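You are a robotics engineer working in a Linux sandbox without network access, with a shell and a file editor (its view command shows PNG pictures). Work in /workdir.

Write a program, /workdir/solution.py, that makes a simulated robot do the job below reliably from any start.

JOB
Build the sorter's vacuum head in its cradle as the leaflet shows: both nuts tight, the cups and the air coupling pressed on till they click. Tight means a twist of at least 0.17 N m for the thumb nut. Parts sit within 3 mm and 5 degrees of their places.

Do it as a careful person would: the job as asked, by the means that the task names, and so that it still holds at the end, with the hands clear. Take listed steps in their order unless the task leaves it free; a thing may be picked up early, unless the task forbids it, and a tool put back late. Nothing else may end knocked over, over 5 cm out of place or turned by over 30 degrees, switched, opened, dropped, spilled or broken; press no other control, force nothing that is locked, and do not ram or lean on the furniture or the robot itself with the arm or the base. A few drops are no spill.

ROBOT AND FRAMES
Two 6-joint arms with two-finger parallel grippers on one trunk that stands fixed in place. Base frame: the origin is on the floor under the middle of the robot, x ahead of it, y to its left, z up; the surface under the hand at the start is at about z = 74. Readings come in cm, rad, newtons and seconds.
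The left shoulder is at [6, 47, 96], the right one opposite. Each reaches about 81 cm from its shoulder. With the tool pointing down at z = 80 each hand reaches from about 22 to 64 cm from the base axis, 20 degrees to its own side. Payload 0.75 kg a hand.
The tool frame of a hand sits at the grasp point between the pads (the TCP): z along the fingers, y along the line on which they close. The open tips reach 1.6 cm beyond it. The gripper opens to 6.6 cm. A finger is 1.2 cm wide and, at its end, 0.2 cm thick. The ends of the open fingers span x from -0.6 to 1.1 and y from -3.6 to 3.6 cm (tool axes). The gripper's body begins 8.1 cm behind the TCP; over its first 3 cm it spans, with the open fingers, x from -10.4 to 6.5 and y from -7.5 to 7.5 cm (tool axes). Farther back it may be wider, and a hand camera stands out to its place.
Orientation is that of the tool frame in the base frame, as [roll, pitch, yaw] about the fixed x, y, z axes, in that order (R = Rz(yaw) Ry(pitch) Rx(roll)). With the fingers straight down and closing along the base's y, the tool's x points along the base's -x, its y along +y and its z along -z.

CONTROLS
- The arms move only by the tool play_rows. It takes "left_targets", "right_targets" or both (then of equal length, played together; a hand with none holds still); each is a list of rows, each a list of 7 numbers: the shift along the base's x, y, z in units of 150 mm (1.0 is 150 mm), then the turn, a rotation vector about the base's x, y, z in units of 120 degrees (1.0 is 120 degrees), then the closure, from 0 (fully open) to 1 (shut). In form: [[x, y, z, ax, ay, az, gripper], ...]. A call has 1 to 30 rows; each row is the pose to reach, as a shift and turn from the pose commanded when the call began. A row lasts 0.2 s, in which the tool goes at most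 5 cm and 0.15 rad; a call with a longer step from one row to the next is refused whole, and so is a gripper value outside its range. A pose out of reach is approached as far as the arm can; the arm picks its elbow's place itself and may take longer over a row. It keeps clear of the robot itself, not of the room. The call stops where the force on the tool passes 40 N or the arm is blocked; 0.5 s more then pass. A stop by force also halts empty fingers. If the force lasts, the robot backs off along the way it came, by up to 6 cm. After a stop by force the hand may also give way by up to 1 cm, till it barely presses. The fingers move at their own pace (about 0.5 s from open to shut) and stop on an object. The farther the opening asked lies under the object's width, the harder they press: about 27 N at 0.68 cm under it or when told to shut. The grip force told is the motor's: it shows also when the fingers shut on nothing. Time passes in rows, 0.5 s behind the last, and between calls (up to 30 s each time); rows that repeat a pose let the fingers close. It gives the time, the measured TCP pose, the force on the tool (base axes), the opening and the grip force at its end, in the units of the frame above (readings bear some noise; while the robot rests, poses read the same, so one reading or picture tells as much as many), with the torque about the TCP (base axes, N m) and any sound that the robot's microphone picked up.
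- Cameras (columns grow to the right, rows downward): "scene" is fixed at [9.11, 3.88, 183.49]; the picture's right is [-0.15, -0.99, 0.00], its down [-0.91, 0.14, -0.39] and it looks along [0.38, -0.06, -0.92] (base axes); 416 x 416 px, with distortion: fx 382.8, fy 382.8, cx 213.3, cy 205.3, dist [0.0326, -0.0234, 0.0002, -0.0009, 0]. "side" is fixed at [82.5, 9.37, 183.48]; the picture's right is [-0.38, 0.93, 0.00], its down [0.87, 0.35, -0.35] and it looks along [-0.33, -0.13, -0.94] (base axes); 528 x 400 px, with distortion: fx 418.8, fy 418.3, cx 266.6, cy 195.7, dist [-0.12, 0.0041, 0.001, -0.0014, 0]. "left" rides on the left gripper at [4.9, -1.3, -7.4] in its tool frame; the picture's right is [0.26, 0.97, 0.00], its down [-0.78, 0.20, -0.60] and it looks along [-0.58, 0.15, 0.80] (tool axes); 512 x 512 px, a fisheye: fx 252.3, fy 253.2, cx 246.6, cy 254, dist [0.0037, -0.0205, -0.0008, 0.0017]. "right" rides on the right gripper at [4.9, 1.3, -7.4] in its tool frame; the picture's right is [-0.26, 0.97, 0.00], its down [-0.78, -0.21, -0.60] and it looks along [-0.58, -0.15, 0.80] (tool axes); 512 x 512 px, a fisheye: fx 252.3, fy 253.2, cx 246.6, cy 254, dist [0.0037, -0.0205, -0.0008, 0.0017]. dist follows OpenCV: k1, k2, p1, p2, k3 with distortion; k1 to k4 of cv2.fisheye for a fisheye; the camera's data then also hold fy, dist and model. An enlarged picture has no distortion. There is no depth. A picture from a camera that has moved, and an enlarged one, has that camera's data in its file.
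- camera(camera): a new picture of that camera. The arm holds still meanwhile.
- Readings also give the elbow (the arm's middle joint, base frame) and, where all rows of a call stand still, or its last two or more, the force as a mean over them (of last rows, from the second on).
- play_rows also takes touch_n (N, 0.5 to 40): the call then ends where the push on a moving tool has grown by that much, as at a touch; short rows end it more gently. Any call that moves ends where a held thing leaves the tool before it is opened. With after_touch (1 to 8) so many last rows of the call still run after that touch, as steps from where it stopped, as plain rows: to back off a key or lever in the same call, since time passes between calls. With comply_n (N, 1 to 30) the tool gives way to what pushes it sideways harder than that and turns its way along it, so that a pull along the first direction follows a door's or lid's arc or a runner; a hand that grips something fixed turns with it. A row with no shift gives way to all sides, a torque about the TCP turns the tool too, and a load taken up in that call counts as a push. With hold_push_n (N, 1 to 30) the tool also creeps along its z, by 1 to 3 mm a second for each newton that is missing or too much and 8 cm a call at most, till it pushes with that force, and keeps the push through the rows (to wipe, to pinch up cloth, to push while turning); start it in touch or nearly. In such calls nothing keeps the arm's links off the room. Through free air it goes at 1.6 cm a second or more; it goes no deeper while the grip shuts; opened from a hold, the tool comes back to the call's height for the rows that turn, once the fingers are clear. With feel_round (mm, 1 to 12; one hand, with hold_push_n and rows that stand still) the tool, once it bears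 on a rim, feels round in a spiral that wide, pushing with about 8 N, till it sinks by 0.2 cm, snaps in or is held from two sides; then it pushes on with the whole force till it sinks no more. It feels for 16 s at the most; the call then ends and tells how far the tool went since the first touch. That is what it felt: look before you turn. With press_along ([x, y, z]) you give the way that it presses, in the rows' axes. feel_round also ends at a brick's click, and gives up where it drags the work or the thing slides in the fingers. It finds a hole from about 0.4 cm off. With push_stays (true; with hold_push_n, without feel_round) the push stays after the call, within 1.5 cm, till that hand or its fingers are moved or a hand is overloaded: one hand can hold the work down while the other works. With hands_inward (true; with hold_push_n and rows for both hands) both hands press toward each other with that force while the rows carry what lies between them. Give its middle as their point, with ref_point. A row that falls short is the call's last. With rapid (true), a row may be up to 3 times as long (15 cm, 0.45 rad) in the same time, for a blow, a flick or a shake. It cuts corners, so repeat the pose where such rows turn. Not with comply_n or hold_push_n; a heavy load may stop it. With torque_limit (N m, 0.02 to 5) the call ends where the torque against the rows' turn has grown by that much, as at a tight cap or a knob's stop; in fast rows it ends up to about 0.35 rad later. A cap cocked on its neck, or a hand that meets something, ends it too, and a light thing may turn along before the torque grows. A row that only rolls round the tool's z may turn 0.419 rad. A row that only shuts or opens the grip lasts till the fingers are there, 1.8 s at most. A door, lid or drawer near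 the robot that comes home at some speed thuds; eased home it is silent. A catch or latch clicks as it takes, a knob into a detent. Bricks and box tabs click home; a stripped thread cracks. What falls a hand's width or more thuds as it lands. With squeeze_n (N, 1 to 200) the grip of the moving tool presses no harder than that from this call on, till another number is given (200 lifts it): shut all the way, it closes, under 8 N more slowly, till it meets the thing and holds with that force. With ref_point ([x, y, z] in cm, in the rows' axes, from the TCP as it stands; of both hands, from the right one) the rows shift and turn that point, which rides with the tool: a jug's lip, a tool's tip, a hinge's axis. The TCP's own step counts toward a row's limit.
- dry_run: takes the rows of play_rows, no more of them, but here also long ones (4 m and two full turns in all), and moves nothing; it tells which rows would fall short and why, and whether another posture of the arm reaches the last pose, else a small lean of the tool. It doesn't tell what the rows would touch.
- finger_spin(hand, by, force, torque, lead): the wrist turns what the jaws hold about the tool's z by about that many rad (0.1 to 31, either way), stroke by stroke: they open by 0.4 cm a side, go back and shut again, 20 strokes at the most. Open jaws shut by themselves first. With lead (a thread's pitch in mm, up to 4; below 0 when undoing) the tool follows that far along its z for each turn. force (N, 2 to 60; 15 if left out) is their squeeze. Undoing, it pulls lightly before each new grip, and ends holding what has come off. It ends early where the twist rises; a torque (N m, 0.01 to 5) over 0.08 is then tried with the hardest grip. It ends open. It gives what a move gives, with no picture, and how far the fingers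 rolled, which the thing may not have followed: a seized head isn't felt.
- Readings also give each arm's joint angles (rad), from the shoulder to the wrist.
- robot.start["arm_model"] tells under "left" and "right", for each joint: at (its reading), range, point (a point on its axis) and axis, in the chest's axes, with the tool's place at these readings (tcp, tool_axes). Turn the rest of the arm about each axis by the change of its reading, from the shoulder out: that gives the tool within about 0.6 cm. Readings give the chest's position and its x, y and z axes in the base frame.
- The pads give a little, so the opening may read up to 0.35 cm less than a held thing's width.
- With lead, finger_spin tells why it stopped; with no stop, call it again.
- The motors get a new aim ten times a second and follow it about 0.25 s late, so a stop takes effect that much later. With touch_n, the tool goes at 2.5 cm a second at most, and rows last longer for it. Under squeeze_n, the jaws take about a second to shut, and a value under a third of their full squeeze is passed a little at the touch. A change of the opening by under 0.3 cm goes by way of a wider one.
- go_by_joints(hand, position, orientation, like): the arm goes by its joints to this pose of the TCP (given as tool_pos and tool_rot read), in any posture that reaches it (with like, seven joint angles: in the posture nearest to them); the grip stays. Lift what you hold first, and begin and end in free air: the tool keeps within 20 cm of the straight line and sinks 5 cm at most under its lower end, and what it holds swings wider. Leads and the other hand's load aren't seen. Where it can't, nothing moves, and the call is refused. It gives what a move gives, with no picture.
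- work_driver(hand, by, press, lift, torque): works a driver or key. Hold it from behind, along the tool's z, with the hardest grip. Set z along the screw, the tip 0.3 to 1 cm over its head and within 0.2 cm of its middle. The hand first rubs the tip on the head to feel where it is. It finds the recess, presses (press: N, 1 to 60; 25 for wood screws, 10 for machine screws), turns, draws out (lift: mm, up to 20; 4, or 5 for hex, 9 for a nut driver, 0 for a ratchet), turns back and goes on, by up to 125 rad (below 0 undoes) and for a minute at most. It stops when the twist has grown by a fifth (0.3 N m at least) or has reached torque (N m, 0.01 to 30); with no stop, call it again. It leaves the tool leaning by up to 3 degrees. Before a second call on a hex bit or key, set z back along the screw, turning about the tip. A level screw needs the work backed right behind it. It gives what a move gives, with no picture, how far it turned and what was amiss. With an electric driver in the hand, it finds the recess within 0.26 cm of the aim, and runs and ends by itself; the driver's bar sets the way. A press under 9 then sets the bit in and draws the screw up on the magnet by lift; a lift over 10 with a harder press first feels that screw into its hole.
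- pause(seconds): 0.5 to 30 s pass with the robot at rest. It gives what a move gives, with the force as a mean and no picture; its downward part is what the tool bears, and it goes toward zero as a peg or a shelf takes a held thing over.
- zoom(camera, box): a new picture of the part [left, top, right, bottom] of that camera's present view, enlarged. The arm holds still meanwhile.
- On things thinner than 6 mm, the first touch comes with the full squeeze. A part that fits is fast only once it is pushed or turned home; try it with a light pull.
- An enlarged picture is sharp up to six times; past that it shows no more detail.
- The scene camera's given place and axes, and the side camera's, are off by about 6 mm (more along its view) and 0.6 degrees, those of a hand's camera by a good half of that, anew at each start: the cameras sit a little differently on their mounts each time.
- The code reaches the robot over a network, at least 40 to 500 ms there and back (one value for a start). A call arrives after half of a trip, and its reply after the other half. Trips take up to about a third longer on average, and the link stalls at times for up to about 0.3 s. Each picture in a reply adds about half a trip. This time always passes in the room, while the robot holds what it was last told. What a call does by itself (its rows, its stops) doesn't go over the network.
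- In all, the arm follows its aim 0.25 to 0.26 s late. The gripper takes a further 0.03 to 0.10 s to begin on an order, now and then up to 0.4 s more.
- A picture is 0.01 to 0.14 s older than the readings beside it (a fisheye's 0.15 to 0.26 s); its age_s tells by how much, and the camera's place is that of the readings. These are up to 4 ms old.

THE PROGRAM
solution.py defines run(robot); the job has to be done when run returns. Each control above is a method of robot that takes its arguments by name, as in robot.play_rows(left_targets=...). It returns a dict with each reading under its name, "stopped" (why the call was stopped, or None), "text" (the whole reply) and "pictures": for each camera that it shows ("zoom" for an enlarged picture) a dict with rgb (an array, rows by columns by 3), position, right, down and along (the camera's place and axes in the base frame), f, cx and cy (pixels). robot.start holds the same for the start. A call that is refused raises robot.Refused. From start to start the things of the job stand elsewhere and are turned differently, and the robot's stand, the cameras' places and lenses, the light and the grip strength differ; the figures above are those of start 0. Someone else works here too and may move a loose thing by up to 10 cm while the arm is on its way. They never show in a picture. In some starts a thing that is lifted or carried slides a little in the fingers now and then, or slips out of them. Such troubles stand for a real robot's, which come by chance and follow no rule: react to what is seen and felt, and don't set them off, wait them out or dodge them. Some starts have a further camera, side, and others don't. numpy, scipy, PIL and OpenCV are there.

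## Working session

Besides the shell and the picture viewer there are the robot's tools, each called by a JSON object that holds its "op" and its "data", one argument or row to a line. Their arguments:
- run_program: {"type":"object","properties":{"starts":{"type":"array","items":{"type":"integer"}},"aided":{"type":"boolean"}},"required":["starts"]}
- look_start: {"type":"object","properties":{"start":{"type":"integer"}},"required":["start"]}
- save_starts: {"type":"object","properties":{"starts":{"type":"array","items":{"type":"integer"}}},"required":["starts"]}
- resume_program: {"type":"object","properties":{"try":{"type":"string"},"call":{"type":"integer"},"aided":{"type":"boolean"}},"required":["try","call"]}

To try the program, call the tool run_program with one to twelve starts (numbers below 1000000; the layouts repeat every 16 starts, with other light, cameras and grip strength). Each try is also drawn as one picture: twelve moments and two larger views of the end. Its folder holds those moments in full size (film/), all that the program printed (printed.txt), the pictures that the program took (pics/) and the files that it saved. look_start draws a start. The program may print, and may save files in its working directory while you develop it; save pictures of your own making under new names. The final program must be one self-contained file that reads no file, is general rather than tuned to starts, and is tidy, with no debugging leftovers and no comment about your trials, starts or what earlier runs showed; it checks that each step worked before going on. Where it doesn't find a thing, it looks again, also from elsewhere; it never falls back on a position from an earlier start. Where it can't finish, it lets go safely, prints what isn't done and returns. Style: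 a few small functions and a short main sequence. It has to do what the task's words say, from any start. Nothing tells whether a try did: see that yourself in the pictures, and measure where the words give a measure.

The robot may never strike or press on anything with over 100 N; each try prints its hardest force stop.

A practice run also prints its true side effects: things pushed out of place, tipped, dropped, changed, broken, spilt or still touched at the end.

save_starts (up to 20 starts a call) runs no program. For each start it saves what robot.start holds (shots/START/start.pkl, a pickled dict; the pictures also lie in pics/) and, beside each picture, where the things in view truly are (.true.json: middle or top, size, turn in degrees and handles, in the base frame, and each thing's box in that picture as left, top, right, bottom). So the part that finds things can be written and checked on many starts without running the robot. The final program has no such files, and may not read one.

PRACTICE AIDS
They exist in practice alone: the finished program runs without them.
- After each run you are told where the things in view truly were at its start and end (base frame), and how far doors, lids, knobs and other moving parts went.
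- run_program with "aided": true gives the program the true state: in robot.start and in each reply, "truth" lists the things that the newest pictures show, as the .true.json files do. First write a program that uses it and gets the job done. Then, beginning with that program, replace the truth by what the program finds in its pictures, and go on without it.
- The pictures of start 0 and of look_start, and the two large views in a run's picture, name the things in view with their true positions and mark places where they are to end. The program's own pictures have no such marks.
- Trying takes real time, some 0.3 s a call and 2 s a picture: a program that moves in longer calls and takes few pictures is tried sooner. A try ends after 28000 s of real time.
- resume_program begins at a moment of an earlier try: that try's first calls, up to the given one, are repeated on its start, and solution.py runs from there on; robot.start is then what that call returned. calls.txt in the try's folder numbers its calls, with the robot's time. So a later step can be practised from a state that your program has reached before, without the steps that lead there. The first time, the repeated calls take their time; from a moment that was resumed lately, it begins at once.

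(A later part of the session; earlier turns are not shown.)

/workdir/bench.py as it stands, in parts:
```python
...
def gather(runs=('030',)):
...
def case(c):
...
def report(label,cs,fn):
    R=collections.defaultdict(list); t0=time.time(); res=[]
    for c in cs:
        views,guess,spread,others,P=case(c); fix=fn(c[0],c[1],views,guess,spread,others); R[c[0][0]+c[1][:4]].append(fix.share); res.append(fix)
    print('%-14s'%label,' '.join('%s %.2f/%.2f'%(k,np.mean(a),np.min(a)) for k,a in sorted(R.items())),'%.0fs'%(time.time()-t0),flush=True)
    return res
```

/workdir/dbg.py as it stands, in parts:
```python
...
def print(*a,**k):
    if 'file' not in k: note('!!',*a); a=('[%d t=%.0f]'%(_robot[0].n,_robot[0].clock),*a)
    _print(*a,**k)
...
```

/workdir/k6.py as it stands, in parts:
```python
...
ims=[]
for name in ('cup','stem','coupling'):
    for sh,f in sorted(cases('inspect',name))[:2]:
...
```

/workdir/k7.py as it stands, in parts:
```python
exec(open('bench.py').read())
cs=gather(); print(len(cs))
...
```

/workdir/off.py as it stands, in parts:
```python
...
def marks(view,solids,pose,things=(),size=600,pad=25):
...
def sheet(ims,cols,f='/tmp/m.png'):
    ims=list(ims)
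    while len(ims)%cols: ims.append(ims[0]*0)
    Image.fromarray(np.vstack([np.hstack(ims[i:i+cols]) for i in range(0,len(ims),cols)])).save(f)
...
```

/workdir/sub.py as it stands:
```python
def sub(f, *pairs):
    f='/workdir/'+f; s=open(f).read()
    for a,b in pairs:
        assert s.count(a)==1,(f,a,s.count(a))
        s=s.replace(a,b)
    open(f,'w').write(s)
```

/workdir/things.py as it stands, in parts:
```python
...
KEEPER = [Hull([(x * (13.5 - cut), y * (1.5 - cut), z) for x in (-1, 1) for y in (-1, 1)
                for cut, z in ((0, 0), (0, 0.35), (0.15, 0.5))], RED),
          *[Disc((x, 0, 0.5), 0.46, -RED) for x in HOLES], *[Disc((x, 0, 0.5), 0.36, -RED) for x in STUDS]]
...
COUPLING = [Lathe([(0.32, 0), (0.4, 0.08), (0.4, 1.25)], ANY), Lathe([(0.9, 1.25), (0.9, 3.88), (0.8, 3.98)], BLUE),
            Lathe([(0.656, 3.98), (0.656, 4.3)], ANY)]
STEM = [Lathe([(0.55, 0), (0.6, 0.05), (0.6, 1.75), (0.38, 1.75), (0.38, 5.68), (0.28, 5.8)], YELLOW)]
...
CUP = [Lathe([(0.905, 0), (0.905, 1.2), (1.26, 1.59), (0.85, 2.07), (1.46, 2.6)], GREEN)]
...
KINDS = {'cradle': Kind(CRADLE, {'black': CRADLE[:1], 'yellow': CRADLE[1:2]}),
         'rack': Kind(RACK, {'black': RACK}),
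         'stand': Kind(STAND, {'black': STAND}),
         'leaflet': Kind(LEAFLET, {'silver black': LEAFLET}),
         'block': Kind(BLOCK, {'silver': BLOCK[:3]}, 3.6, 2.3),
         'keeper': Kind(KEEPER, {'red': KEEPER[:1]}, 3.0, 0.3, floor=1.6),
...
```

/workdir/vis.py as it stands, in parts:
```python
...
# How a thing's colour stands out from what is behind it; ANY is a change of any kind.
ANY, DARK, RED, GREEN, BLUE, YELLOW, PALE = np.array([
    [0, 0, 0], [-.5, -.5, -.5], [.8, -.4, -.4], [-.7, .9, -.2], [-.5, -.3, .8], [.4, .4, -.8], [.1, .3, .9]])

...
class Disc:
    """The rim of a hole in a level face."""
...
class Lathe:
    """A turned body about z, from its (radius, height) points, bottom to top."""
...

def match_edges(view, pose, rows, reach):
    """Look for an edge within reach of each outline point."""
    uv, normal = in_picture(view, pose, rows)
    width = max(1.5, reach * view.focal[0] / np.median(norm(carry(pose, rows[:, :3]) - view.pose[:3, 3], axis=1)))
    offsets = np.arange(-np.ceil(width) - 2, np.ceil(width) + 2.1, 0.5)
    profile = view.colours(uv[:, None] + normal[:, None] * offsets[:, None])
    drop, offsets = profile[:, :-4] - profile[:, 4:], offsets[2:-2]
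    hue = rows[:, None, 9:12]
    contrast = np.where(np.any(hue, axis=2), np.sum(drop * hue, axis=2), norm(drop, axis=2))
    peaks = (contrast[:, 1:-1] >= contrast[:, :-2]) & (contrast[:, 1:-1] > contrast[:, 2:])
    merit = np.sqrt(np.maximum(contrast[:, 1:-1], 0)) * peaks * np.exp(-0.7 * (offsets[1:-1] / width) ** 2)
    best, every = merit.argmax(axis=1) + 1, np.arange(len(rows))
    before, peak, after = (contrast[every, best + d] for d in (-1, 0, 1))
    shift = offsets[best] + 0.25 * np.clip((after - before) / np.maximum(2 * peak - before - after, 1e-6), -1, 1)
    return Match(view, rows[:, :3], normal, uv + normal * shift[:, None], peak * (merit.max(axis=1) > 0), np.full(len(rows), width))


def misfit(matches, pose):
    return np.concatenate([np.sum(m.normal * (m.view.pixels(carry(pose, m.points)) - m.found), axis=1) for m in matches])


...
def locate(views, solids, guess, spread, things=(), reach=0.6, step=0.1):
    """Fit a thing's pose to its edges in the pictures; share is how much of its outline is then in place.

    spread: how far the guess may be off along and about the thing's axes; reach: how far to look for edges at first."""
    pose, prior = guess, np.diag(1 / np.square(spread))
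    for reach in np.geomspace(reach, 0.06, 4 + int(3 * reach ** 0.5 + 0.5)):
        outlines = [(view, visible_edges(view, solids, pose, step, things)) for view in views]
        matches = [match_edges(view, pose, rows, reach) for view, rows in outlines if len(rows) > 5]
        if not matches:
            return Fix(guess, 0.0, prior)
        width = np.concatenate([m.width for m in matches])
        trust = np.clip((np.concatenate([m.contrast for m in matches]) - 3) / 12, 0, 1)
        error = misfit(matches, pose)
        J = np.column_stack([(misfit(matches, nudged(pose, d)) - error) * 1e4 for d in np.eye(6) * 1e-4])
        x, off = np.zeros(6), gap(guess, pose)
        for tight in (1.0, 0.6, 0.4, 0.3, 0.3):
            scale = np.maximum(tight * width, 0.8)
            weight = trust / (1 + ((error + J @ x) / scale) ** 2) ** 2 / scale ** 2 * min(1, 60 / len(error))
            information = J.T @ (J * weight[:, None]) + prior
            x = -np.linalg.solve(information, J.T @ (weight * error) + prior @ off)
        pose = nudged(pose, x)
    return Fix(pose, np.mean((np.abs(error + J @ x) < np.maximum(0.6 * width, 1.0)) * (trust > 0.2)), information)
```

```bash
cd /workdir && python - <<'EOF'
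from sub import sub
sub('vis.py',("for tight in (1.0, 0.6, 0.4, 0.3, 0.3):\n            scale = np.maximum(tight * width, 0.8)\n            weight = trust / (1 + ((error + J @ x) / scale) ** 2) ** 2 / scale ** 2 * min(1, 60 / len(error))",
"for tight in (1.0, 0.6, 0.5):\n            outlier = ((error + J @ x) / np.maximum(tight * width, 0.8)) ** 2\n            weight = trust / (1 + outlier) / np.maximum(0.3 * width, 0.8) ** 2 * min(1, 60 / len(error))"))
EOF
cat > k8.py <<'EOF'
exec(open('bench.py').read())
cs=gather()
def only(*n): return [c for c in cs if c[1] in n]
def run(label,cs,solids=None,sp=None):
    return report(label,cs,lambda tag,name,views,guess,spread,others: locate(views,solids or KINDS[name].solids,guess,sp(tag,name,guess,spread) if sp else spread,others,0.8))
if sys.argv[1]=='a':
    for fl,sh,hue in ((.6,.38,YELLOW),(.6,.38,ANY),(.57,.36,YELLOW),(.55,.34,YELLOW),(.57,.36,ANY),(.58,.37,np.array([.6,.2,-.8])),(.58,.37,np.array([.2,.1,-.9]))):
        run(f'{fl} {sh} {hue}',only('stem'),[Lathe([(fl-.05, 0), (fl, 0.05), (fl, 1.75), (sh, 1.75), (sh, 5.68), (0.28, 5.8)], hue)])
    run('coup',only('coupling'))
    for r in (.24,.27,.3): run(f'bore {r}',only('coupling'),COUPLING+[Disc((0,0,4.3),r,BLUE)])
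else:
    I=[c for c in cs if c[0]=='inspect']
    for z,t in ((.03,.004),(.1,.004),(.1,.015),(.2,.02)):
        run(f'z{z} t{t}',I,sp=lambda tag,name,g,s:[*(0.7-(0.7-z)*g[2,:3]**2),*(t+0.1*g[2,:3]**2)])
    L=[c for c in only('cup') if c[0]=='line_up']
    run('cup',L); run('cup loose',L,sp=lambda *a:[.4,.25,.4,.1,.12,.005])
    run('cup any',only('cup'),[Lathe(CUP[0].profile,ANY)])
    for d in (.97,.985): run(f'cup r{d}',only('cup'),[Lathe(CUP[0].profile*[d,1],GREEN)])
EOF
export OMP_NUM_THREADS=1; python k8.py a > /tmp/a.txt & python k8.py b > /tmp/b.txt; wait; cat /tmp/a.txt /tmp/b.txt
```

```text
0.6 0.38 [ 0.4  0.4 -0.8] istem 0.66/0.42 lstem 0.60/0.47 5s
0.6 0.38 [0. 0. 0.] istem 0.68/0.28 lstem 0.88/0.62 5s
0.57 0.36 [ 0.4  0.4 -0.8] istem 0.65/0.37 lstem 0.74/0.55 6s
0.55 0.34 [ 0.4  0.4 -0.8] istem 0.54/0.28 lstem 0.70/0.53 6s
0.57 0.36 [0. 0. 0.] istem 0.55/0.22 lstem 0.81/0.63 6s
0.58 0.37 [ 0.6  0.2 -0.8] istem 0.67/0.30 lstem 0.73/0.54 5s
0.58 0.37 [ 0.2  0.1 -0.9] istem 0.76/0.00 lstem 0.87/0.70 6s
coup           icoup 0.76/0.46 lcoup 0.82/0.71 2s
bore 0.24      icoup 0.75/0.43 lcoup 0.76/0.66 2s
bore 0.27      icoup 0.74/0.43 lcoup 0.75/0.65 2s
bore 0.3       icoup 0.73/0.42 lcoup 0.75/0.64 2s
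z0.03 t0.004   ibloc 0.88/0.77 icoup 0.76/0.46 icup 0.79/0.38 ikeep 0.84/0.55 inut 0.92/0.56 istem 0.66/0.42 10s
z0.1 t0.004    ibloc 0.92/0.91 icoup 0.78/0.47 icup 0.82/0.64 ikeep 0.90/0.87 inut 0.92/0.56 istem 0.70/0.26 10s
z0.1 t0.015    ibloc 0.92/0.91 icoup 0.79/0.50 icup 0.83/0.66 ikeep 0.90/0.88 inut 0.92/0.58 istem 0.71/0.43 10s
z0.2 t0.02     ibloc 0.92/0.91 icoup 0.82/0.46 icup 0.83/0.64 ikeep 0.90/0.88 inut 0.92/0.58 istem 0.78/0.65 8s
cup            lcup 0.63/0.45 6s
cup loose      lcup 0.63/0.46 4s
cup any        icup 0.94/0.70 lcup 0.81/0.68 8s
cup r0.97      icup 0.77/0.47 lcup 0.73/0.55 8s
cup r0.985     icup 0.80/0.58 lcup 0.72/0.59 7s
```

```bash
cd /workdir && cat > k9.py <<'EOF'
exec(open('bench.py').read())
cs=gather()
src=open('vis.py').read(); a=src.index('def match_edges'); b=src.index('def misfit')
code=src[a:b]
def sp(tag,g,s): return [*(0.7-0.55*g[2,:3]**2),*(.015+0.1*g[2,:3]**2)] if tag=='inspect' else s
for k in sys.argv[1:]:
    k=float(k)
    exec(code.replace("np.where(np.any(hue, axis=2), np.sum(drop * hue, axis=2), norm(drop, axis=2))","np.minimum(norm(drop, axis=2), np.where(np.any(hue, axis=2), %f * np.sum(drop * hue, axis=2), np.inf))"%k))
    report(str(k),cs,lambda tag,name,views,guess,spread,others: locate(views,KINDS[name].solids,guess,sp(tag,guess,spread),others,0.8))
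EOF
export OMP_NUM_THREADS=1; python k9.py 1 2 > /tmp/a.txt & python k9.py 3.5 8 > /tmp/b.txt; wait; cat /tmp/a.txt /tmp/b.txt
```

```text
1.0            ibloc 0.92/0.91 icoup 0.79/0.48 icup 0.84/0.65 ikeep 0.90/0.88 inut 0.92/0.58 istem 0.76/0.49 lbloc 0.85/0.78 lcoup 0.82/0.71 lcup 0.64/0.46 lkeep 0.83/0.74 lnut 0.72/0.51 lstem 0.60/0.47 23s
2.0            ibloc 0.92/0.91 icoup 0.82/0.48 icup 0.91/0.80 ikeep 0.85/0.77 inut 0.92/0.58 istem 0.83/0.59 lbloc 0.85/0.79 lcoup 0.82/0.71 lcup 0.69/0.54 lkeep 0.86/0.79 lnut 0.73/0.51 lstem 0.64/0.47 19s
3.5            ibloc 0.92/0.91 icoup 0.82/0.41 icup 0.93/0.82 ikeep 0.94/0.87 inut 0.92/0.58 istem 0.84/0.52 lbloc 0.85/0.79 lcoup 0.81/0.70 lcup 0.70/0.55 lkeep 0.83/0.67 lnut 0.73/0.51 lstem 0.68/0.50 27s
8.0            ibloc 0.92/0.91 icoup 0.80/0.47 icup 0.95/0.87 ikeep 0.94/0.88 inut 0.92/0.58 istem 0.82/0.20 lbloc 0.85/0.79 lcoup 0.82/0.73 lcup 0.76/0.61 lkeep 0.84/0.61 lnut 0.73/0.52 lstem 0.82/0.67 18s
```

```bash
cd /workdir && python - <<'EOF'
from sub import sub
sub('vis.py',("contrast = np.where(np.any(hue, axis=2), np.sum(drop * hue, axis=2), norm(drop, axis=2))","contrast = np.minimum(norm(drop, axis=2), np.where(np.any(hue, axis=2), 5 * np.sum(drop * hue, axis=2), np.inf))"),
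("ANY, DARK, RED, GREEN, BLUE, YELLOW, PALE = np.array([\n    [0, 0, 0], [-.5, -.5, -.5], [.8, -.4, -.4], [-.7, .9, -.2], [-.5, -.3, .8], [.4, .4, -.8], [.1, .3, .9]])",
 "ANY, DARK, RED, GREEN, BLUE, YELLOW = np.array([\n    [0, 0, 0], [-.5, -.5, -.5], [.8, -.4, -.4], [-.7, .9, -.2], [-.5, -.3, .8], [.4, .4, -.8]])"))
EOF
cat > k10.py <<'EOF'
exec(open('bench.py').read())
cs=gather()
def sp(tag,g,s): return [*(0.7-0.55*g[2,:3]**2),*(.015+0.1*g[2,:3]**2)] if tag=='inspect' else s
def run(label,name,solids): return report(label,[c for c in cs if c[1]==name],lambda tag,name,views,guess,spread,others: locate(views,solids,guess,sp(tag,guess,spread),others,0.8))
if sys.argv[1]=='a':
  for hue in ([.4,.4,-.8],[.2,.1,-.9],[.3,.2,-.9],[.4,.1,-.8]): run(str(hue),'stem',[Lathe(STEM[0].profile,np.array(hue))])
  for hue in ([-.7,.9,-.2],[-.8,.7,-.3],[-.8,.7,-.1],[-.9,.6,-.2]): run(str(hue),'cup',[Lathe(CUP[0].profile,np.array(hue))])
else:
  run('keeper','keeper',KEEPER)
  for hue in ([-.5,-.3,.8],[-.6,-.5,.6]): run(str(hue),'coupling',[COUPLING[0],Lathe(COUPLING[1].profile,np.array(hue)),COUPLING[2]])
  ims=[]
  for name,tag in (('coupling','inspect'),('nut','inspect'),('keeper','line_up'),('cup','line_up'),('nut','line_up')):
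    C=[c for c in cs if c[1]==name and c[0]==tag]; R=[]
    for c in C:
        views,guess,spread,others,P=case(c); R.append((locate(views,KINDS[name].solids,guess,sp(tag,guess,spread),others,0.8),views,others,c))
    for fix,views,others,c in sorted(R,key=lambda r:r[0].share)[:2]:
        print(c[2],'%.2f'%fix.share); ims+=[marks(v,KINDS[name].solids,fix.pose,others,450) for v in views]
  sheet(ims,4)
EOF
export OMP_NUM_THREADS=1; python k10.py a > /tmp/a.txt & python k10.py b > /tmp/b.txt; wait; cat /tmp/a.txt /tmp/b.txt
```

```text
[0.4, 0.4, -0.8] istem 0.84/0.24 lstem 0.75/0.58 4s
[0.2, 0.1, -0.9] istem 0.88/0.27 lstem 0.90/0.65 4s
[0.3, 0.2, -0.9] istem 0.82/0.13 lstem 0.88/0.62 4s
[0.4, 0.1, -0.8] istem 0.83/0.12 lstem 0.87/0.61 6s
[-0.7, 0.9, -0.2] icup 0.94/0.83 lcup 0.73/0.55 9s
[-0.8, 0.7, -0.3] icup 0.89/0.78 lcup 0.81/0.67 9s
[-0.8, 0.7, -0.1] icup 0.93/0.83 lcup 0.80/0.66 9s
[-0.9, 0.6, -0.2] icup 0.88/0.75 lcup 0.80/0.66 8s
keeper         ikeep 0.94/0.87 lkeep 0.84/0.64 2s
[-0.5, -0.3, 0.8] icoup 0.82/0.40 lcoup 0.82/0.71 1s
[-0.6, -0.5, 0.6] icoup 0.80/0.48 lcoup 0.82/0.74 1s
/workdir/runs/030_start3/o0073_inspect.pkl 0.40
/workdir/runs/030_start6/o0075_inspect.pkl 0.61
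/workdir/runs/030_start7/o0233_inspect.pkl 0.58
/workdir/runs/030_start2/o0233_inspect.pkl 0.85
/workdir/runs/030_start3/o0268_measure.pkl 0.64
/workdir/runs/030_start3/o0271_measure.pkl 0.81
/workdir/runs/030_start6/o0685_measure.pkl 0.55
/workdir/runs/030_start1/o0657_measure.pkl 0.60
/workdir/runs/030_start5/o0315_measure.pkl 0.51
/workdir/runs/030_start2/o0371_measure.pkl 0.58
```

View /tmp/m.png

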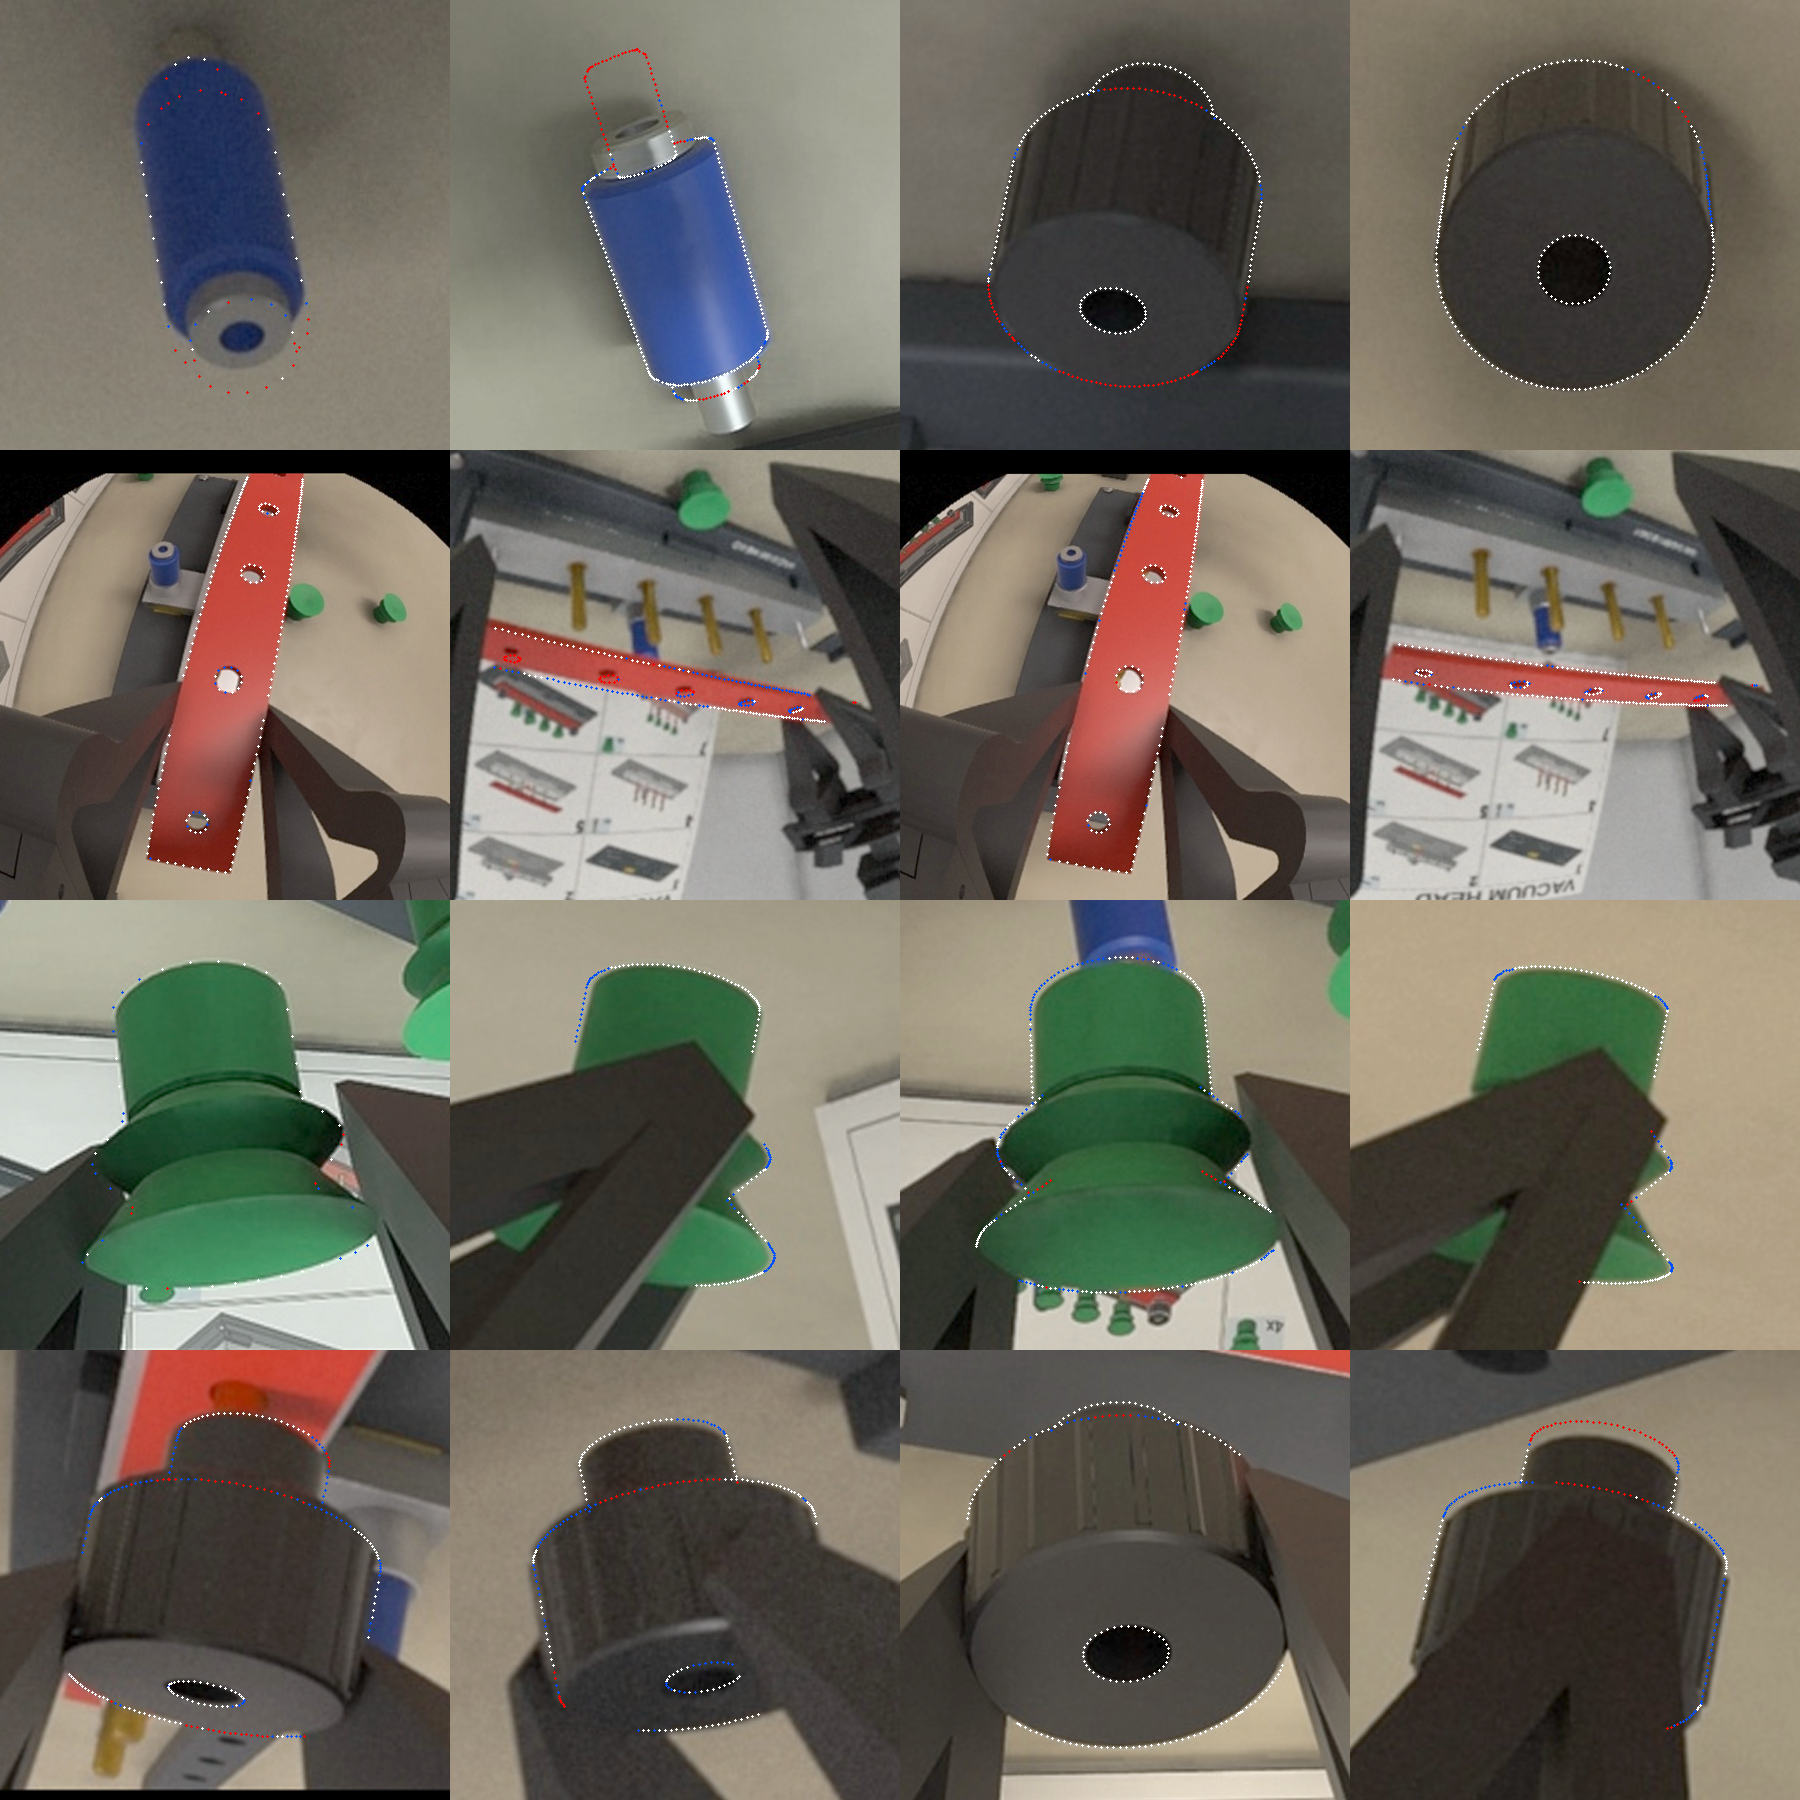

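```bash
cd /workdir; wc -l kin.py vis.py things.py see.py arm.py plan.py job.py dbg.py; cat kin.py vis.py
```

```text
  100 kin.py
  241 vis.py
  127 things.py
  108 see.py
  233 arm.py
   92 plan.py
  488 job.py
   82 dbg.py
 1471 total
import collections
import itertools

import cv2
import numpy as np
from numpy.linalg import inv, norm
from scipy import ndimage
from scipy.optimize import least_squares
from scipy.spatial import ConvexHull
from scipy.spatial.transform import Rotation


# ---------------------------------------------------------------- frames and kinematics (cm, rad)

UP = np.array([0., 0., 1.])
SIDE = {'left': 1, 'right': -1}
UPPER, OFFSET, FORE, HAND = 30.0, 5.955, 30.0, 19.975


def unit(v):
    return v / np.maximum(norm(v, axis=-1, keepdims=True), 1e-9)


def turn(v):
    return Rotation.from_rotvec(v).as_matrix()


def rotvec(R):
    return Rotation.from_matrix(R).as_rotvec()


def ry(a):
    c, s = np.cos(a), np.sin(a)
    return np.array([[c, 0, s], [0, 1, 0], [-s, 0, c]])


def rz(a):
    c, s = np.cos(a), np.sin(a)
    return np.array([[c, -s, 0], [s, c, 0], [0, 0, 1]])


def frame(p=(0, 0, 0), R=np.eye(3)):
    T = np.eye(4)
    T[:3, :3], T[:3, 3] = R, p
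    return T


def carry(T, P):
    return np.asarray(P, float) @ T[:3, :3].T + T[:3, 3]


def raised(T, height):
    return frame(height * UP) @ T


def nudged(T, x):
    """T shifted and turned by x, given in its own axes."""
    return T @ frame(x[:3], turn(x[3:]))


def gap(A, B):
    """The nudge that takes frame A to frame B."""
    D = inv(A) @ B
    return np.r_[D[:3, 3], rotvec(D[:3, :3])]


def lean(heading, tilt, roll=0):
    """Tool axes pointing down and leaning towards a heading (degrees); roll 0 has the camera underneath."""
    return rz(np.radians(heading)) @ ry(np.pi - np.radians(tilt)) @ rz(np.radians(roll))


def shoulder(hand):
    return np.array([6.0, 47.0 * SIDE[hand], 96.0])


def heading(hand, point):
    x, y = (point - shoulder(hand))[:2]
    return np.degrees(np.arctan2(y, x))


def fk(hand, q):
    upper = rz(q[0]) @ ry(q[1])
    fore = upper @ ry(q[2])
    axes = fore @ rz(q[3]) @ ry(q[4]) @ rz(q[5])
    return frame(shoulder(hand) + upper @ [OFFSET, 0, UPPER] + FORE * fore[:, 2] + HAND * axes[:, 2], axes)


def ik(hand, T):
    wrist = T[:3, 3] - T[:3, 2] * HAND - shoulder(hand)
    upper, kink = np.hypot(UPPER, OFFSET), np.arctan2(OFFSET, UPPER)
    bend = np.arccos(np.clip((wrist @ wrist - upper ** 2 - FORE ** 2) / (2 * upper * FORE), -1, 1))
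    pitch = np.arctan2(norm(wrist[:2]), wrist[2]) - np.arctan2(FORE * np.sin(bend), upper + FORE * np.cos(bend))
    swing = np.arctan2(wrist[1], wrist[0])
    M = (rz(swing) @ ry(pitch + bend)).T @ T[:3, :3]
    return np.array([swing, pitch - kink, bend + kink,
                     np.arctan2(M[1, 2], M[0, 2]), np.arccos(np.clip(M[2, 2], -1, 1)), np.arctan2(M[2, 1], -M[2, 0])])


def tool(hand, reading):
    return frame(reading[hand + '_tool_pos'], Rotation.from_euler('xyz', reading[hand + '_tool_rot']).as_matrix())


# ---------------------------------------------------------------- pictures and outline models

class View:
    """A picture, its lens and its place. Screens are solids, each with its pose, that hide what is behind them."""

    def __init__(self, picture):
        self.lens = picture
        self.rgb = cv2.GaussianBlur(picture['rgb'].astype(np.float32), (0, 0), 0.8)
        axes = np.column_stack([picture['right'], picture['down'], picture['along']])
        self.pose = frame(picture['position'], turn(rotvec(axes)))
        self.focal = np.array([picture['f'], picture.get('fy', picture['f'])])
        self.centre = np.array([picture['cx'], picture['cy']])
        self.size, self.screens = np.array(self.rgb.shape[1::-1]), []

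    def move(self, T):
        self.pose, self.screens = T @ self.pose, [(solids, T @ pose) for solids, pose in self.screens]

    def pixels(self, points):
        X, k = (points - self.pose[:3, 3]) @ self.pose[:3, :3], self.lens.get('dist')
        if self.lens.get('model') == 'fisheye':
            r = np.maximum(np.hypot(X[..., 0], X[..., 1]), 1e-9)
            t = np.arctan2(r, X[..., 2])
            bent = np.minimum(t, 1.2)
            xy = X[..., :2] * (t * np.polyval([*k[::-1], 1], bent ** 2) / r)[..., None]
        else:
            xy = X[..., :2] / np.maximum(X[..., 2:], 1e-3)
            if k is not None:
                x, y = xy[..., 0], xy[..., 1]
                r2 = np.minimum(x * x + y * y, 2.5)
                skew = [2 * k[2] * x * y + k[3] * (r2 + 2 * x * x), k[2] * (r2 + 2 * y * y) + 2 * k[3] * x * y]
                xy = xy * np.polyval([k[4], k[1], k[0], 1], r2)[..., None] + np.stack(skew, -1)
        return xy * self.focal + self.centre

    def shows(self, uv, margin=2):
        inside = np.all((uv > margin) & (uv < self.size - 1 - margin), axis=-1)
        if self.lens.get('model') == 'fisheye':
            inside &= norm(uv - self.centre, axis=-1) < 1.04 * self.focal[0] - margin
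        return inside

    def colours(self, uv):
        uv = np.clip(uv, -5, 5000).astype(np.float32)
        return cv2.remap(self.rgb, uv[..., 0], uv[..., 1], cv2.INTER_LINEAR, borderMode=cv2.BORDER_REPLICATE)


# How a thing's colour stands out from what is behind it; ANY is a change of any kind.
ANY, DARK, RED, GREEN, BLUE, YELLOW = np.array([
    [0, 0, 0], [-.5, -.5, -.5], [.8, -.4, -.4], [-.7, .9, -.2], [-.5, -.3, .8], [.4, .4, -.8]])


def along_line(a, b, normal, step):
    n = max(2, int(norm(b - a) / step))
    P = a + np.outer((np.arange(n) + .5) / n, b - a)
    return np.hstack([P, np.tile(np.r_[unit(b - a), normal], (n, 1))])


class Hull:
    """A convex body. Its outline is rows of point, tangent and outward direction."""

    def __init__(self, corners, hue=None, rounded=0.0, above=-np.inf, creases=False):
        hull = ConvexHull(np.array(corners, float))
        self.faces, self.hue, self.rounded, self.creases, self.edges = hull.equations, hue, rounded, creases, []
        self.pieces = [hull.points]
        for i, neighbours in enumerate(hull.neighbors):
            for k, j in enumerate(neighbours):
                a, b = hull.points[np.delete(hull.simplices[i], k)]
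                normals = self.faces[[i, j], :3]
                if i < j and normals[0] @ normals[1] < 0.999 and max(a[2], b[2]) > above:
                    self.edges.append((a, b, normals))

    def hides(self, P, eye):
        depth = 0.6 * self.rounded - 0.01 - self.faces[:, 3] - P @ self.faces[:, :3].T
        rate = (eye - P) @ self.faces[:, :3].T + 1e-9
        enter = np.where(rate < 0, depth / rate, 0).max(axis=1)
        leave = np.where(rate > 0, depth / rate, 1).min(axis=1)
        return np.maximum(enter, 0) < np.minimum(leave, 1)

    def distance(self, P):
        return np.max(P @ self.faces[:, :3].T + self.faces[:, 3], axis=1) - self.rounded

    def outline(self, eye, step):
        rows = [np.zeros((0, 9))]
        for a, b, normals in self.edges:
            facing = normals @ (eye - a) > 0
            if facing[0] != facing[1] or (self.creases and facing.all()):
                out = unit(np.cross(b - a, eye - a))
                out *= np.sign(out @ (normals[normals[:, 2].argmin()] if facing.all() else normals.sum(axis=0)))
                rows.append(along_line(a + self.rounded * out, b + self.rounded * out, out, step))
        return np.vstack(rows)


def box(low, high, hue=None, rounded=0.0, **style):
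    ends = zip(np.add(low, rounded), np.subtract(high, rounded))
    return Hull(list(itertools.product(*ends)), hue, rounded, **style)


class Disc:
    """The rim of a hole in a level face."""

    def __init__(self, at, radius, hue):
        self.at, self.radius, self.hue, self.pieces = np.array(at, float), radius, hue, []

    def hides(self, P, eye):
        return np.zeros(len(P), bool)

    def distance(self, P):
        return np.full(len(P), np.inf)

    def outline(self, eye, step):
        n = max(12, int(7 * self.radius / step))
        a = np.arange(n) * 2 * np.pi / n
        out = np.column_stack([np.cos(a), np.sin(a), 0 * a])
        return np.hstack([self.at + self.radius * out, np.cross([0, 0, 1], out), out])


class Lathe:
    """A turned body about z, from its (radius, height) points, bottom to top."""

    def __init__(self, profile, hue=None, at=(0, 0, 0)):
        self.profile, self.hue, self.at = np.array(profile, float), hue, np.array(at, float)
        rings = [[(r * np.cos(a), r * np.sin(a), z) for a in np.arange(16) * np.pi / 8] for r, z in profile]
        self.pieces = [self.at + (lower + upper) for lower, upper in zip(rings, rings[1:])]

    def hides(self, P, eye):
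        (r, z), way = self.profile.T, unit(eye - P)
        middle = self.at + [0, 0, z.mean()]
        nearest, size = np.sum((middle - P) * way, axis=1), np.hypot(r.max(), np.ptp(z))
        near = norm(P + nearest[:, None] * way - middle, axis=1) < size
        t = nearest[near, None] + np.linspace(-size, size, 70)
        X = (P[near] - self.at)[:, None] + t[..., None] * way[near, None]
        radius = np.interp(X[..., 2], z + 1e-6 * np.arange(len(z)), r, left=0, right=0)
        near[near] = np.any((np.hypot(X[..., 0], X[..., 1]) < radius - 0.015) & (t > 0.05), axis=1)
        return near

    def distance(self, P):
        (r, z), (x, y, height) = self.profile.T, (P - self.at).T
        return np.maximum(np.hypot(x, y) - r.max(), np.maximum(height - z[-1], z[0] - height))

    def outline(self, eye, step):
        eye, up, rows = eye - self.at, np.array([0, 0, 1.]), []
        points = np.vstack([[0, self.profile[0, 1]], self.profile, [0, self.profile[-1, 1]]])
        normals = unit(np.diff(points, axis=0)[:, ::-1] * [1, -1])
        for (r0, z0), (r1, z1), (nr, nz) in zip(points, points[1:], normals):
            cosine = (nr * r0 + nz * (z0 - eye[2])) / (nr * np.hypot(eye[0], eye[1]) + 1e-9)
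            for sign in (1, -1) if abs(cosine) < 1 else ():
                out = rz(np.arctan2(eye[1], eye[0]) + sign * np.arccos(cosine))[:, 0]
                rows.append(along_line(r0 * out + z0 * up, r1 * out + z1 * up, nr * out + nz * up, step))
        for (r, z), below, above in zip(self.profile, normals, normals[1:]):
            ring = Disc((0, 0, z), r, None).outline(eye, step)
            sides = [n[0] * ring[:, 6:] + n[1] * up for n in (below, above)]
            facing = [np.sum(side * (eye - ring[:, :3]), axis=1) > 0 for side in sides]
            ring[:, 6:] = unit(sides[0] + sides[1])
            if below[0] * above[1] > below[1] * above[0]:
                rows.append(ring[facing[0] != facing[1]])
        return np.vstack(rows) + np.r_[self.at, np.zeros(6)]


class Placed:
    """A solid at a pose."""

    def __init__(self, solid, pose):
        self.solid, self.hue, self.pose, self.back = solid, solid.hue, pose, inv(pose)

    def hides(self, P, eye):
        return self.solid.hides(carry(self.back, P), carry(self.back, eye))

    def outline(self, eye, step):
        rows = self.solid.outline(carry(self.back, eye), step).reshape(-1, 3, 3) @ self.pose[:3, :3].T
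        return rows.reshape(-1, 9) + np.r_[self.pose[:3, 3], np.zeros(6)]


def visible_edges(view, solids, pose, step, things=()):
    """The outline points of the solids that neither they, the fingers nor other things hide."""
    eye = inv(pose) @ view.pose[:, 3]
    parts = [(solid.outline(eye[:3], step), solid.hue) for solid in solids if solid.hue is not None]
    rows = np.vstack([np.hstack([outline, np.tile(hue, (len(outline), 1))]) for outline, hue in parts])
    rows = rows[view.shows(view.pixels(carry(pose, rows[:, :3])), 3)]
    for others, place in [(solids, pose), *view.screens, *((thing.solids, thing.pose) for thing in things)]:
        there = inv(place) @ pose
        for solid in others:
            rows = rows[~solid.hides(carry(there, rows[:, :3]), (there @ eye)[:3])]
    return rows


def in_picture(view, pose, rows):
    """Where outline points show, and the outward normal there."""
    uv, ahead, outside = (view.pixels(carry(pose, rows[:, :3] + 0.01 * d)) for d in (0, rows[:, 3:6], rows[:, 6:9]))
    normal = unit((ahead - uv)[:, ::-1] * [1, -1])
    return uv, normal * np.sign(np.sum(normal * (outside - uv), axis=1))[:, None]


Match = collections.namedtuple('Match', 'view points normal found contrast width')


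def match_edges(view, pose, rows, reach):
    """Look for an edge within reach of each outline point."""
    uv, normal = in_picture(view, pose, rows)
    width = max(1.5, reach * view.focal[0] / np.median(norm(carry(pose, rows[:, :3]) - view.pose[:3, 3], axis=1)))
    offsets = np.arange(-np.ceil(width) - 2, np.ceil(width) + 2.1, 0.5)
    profile = view.colours(uv[:, None] + normal[:, None] * offsets[:, None])
    drop, offsets = profile[:, :-4] - profile[:, 4:], offsets[2:-2]
    hue = rows[:, None, 9:12]
    contrast = np.minimum(norm(drop, axis=2), np.where(np.any(hue, axis=2), 5 * np.sum(drop * hue, axis=2), np.inf))
    peaks = (contrast[:, 1:-1] >= contrast[:, :-2]) & (contrast[:, 1:-1] > contrast[:, 2:])
    merit = np.sqrt(np.maximum(contrast[:, 1:-1], 0)) * peaks * np.exp(-0.7 * (offsets[1:-1] / width) ** 2)
    best, every = merit.argmax(axis=1) + 1, np.arange(len(rows))
    before, peak, after = (contrast[every, best + d] for d in (-1, 0, 1))
    shift = offsets[best] + 0.25 * np.clip((after - before) / np.maximum(2 * peak - before - after, 1e-6), -1, 1)
    return Match(view, rows[:, :3], normal, uv + normal * shift[:, None], peak * (merit.max(axis=1) > 0), np.full(len(rows), width))


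def misfit(matches, pose):
    return np.concatenate([np.sum(m.normal * (m.view.pixels(carry(pose, m.points)) - m.found), axis=1) for m in matches])


Fix = collections.namedtuple('Fix', 'pose share information')


def locate(views, solids, guess, spread, things=(), reach=0.6, step=0.1):
    """Fit a thing's pose to its edges in the pictures; share is how much of its outline is then in place.

    spread: how far the guess may be off along and about the thing's axes; reach: how far to look for edges at first."""
    pose, prior = guess, np.diag(1 / np.square(spread))
    for reach in np.geomspace(reach, 0.06, 4 + int(3 * reach ** 0.5 + 0.5)):
        outlines = [(view, visible_edges(view, solids, pose, step, things)) for view in views]
        matches = [match_edges(view, pose, rows, reach) for view, rows in outlines if len(rows) > 5]
        if not matches:
            return Fix(guess, 0.0, prior)
        width = np.concatenate([m.width for m in matches])
        trust = np.clip((np.concatenate([m.contrast for m in matches]) - 3) / 12, 0, 1)
        error = misfit(matches, pose)
        J = np.column_stack([(misfit(matches, nudged(pose, d)) - error) * 1e4 for d in np.eye(6) * 1e-4])
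        x, off = np.zeros(6), gap(guess, pose)
        for tight in (1.0, 0.6, 0.5):
            outlier = ((error + J @ x) / np.maximum(tight * width, 0.8)) ** 2
            weight = trust / (1 + outlier) / np.maximum(0.3 * width, 0.8) ** 2 * min(1, 60 / len(error))
            information = J.T @ (J * weight[:, None]) + prior
            x = -np.linalg.solve(information, J.T @ (weight * error) + prior @ off)
        pose = nudged(pose, x)
    return Fix(pose, np.mean((np.abs(error + J @ x) < np.maximum(0.6 * width, 1.0)) * (trust > 0.2)), information)
```

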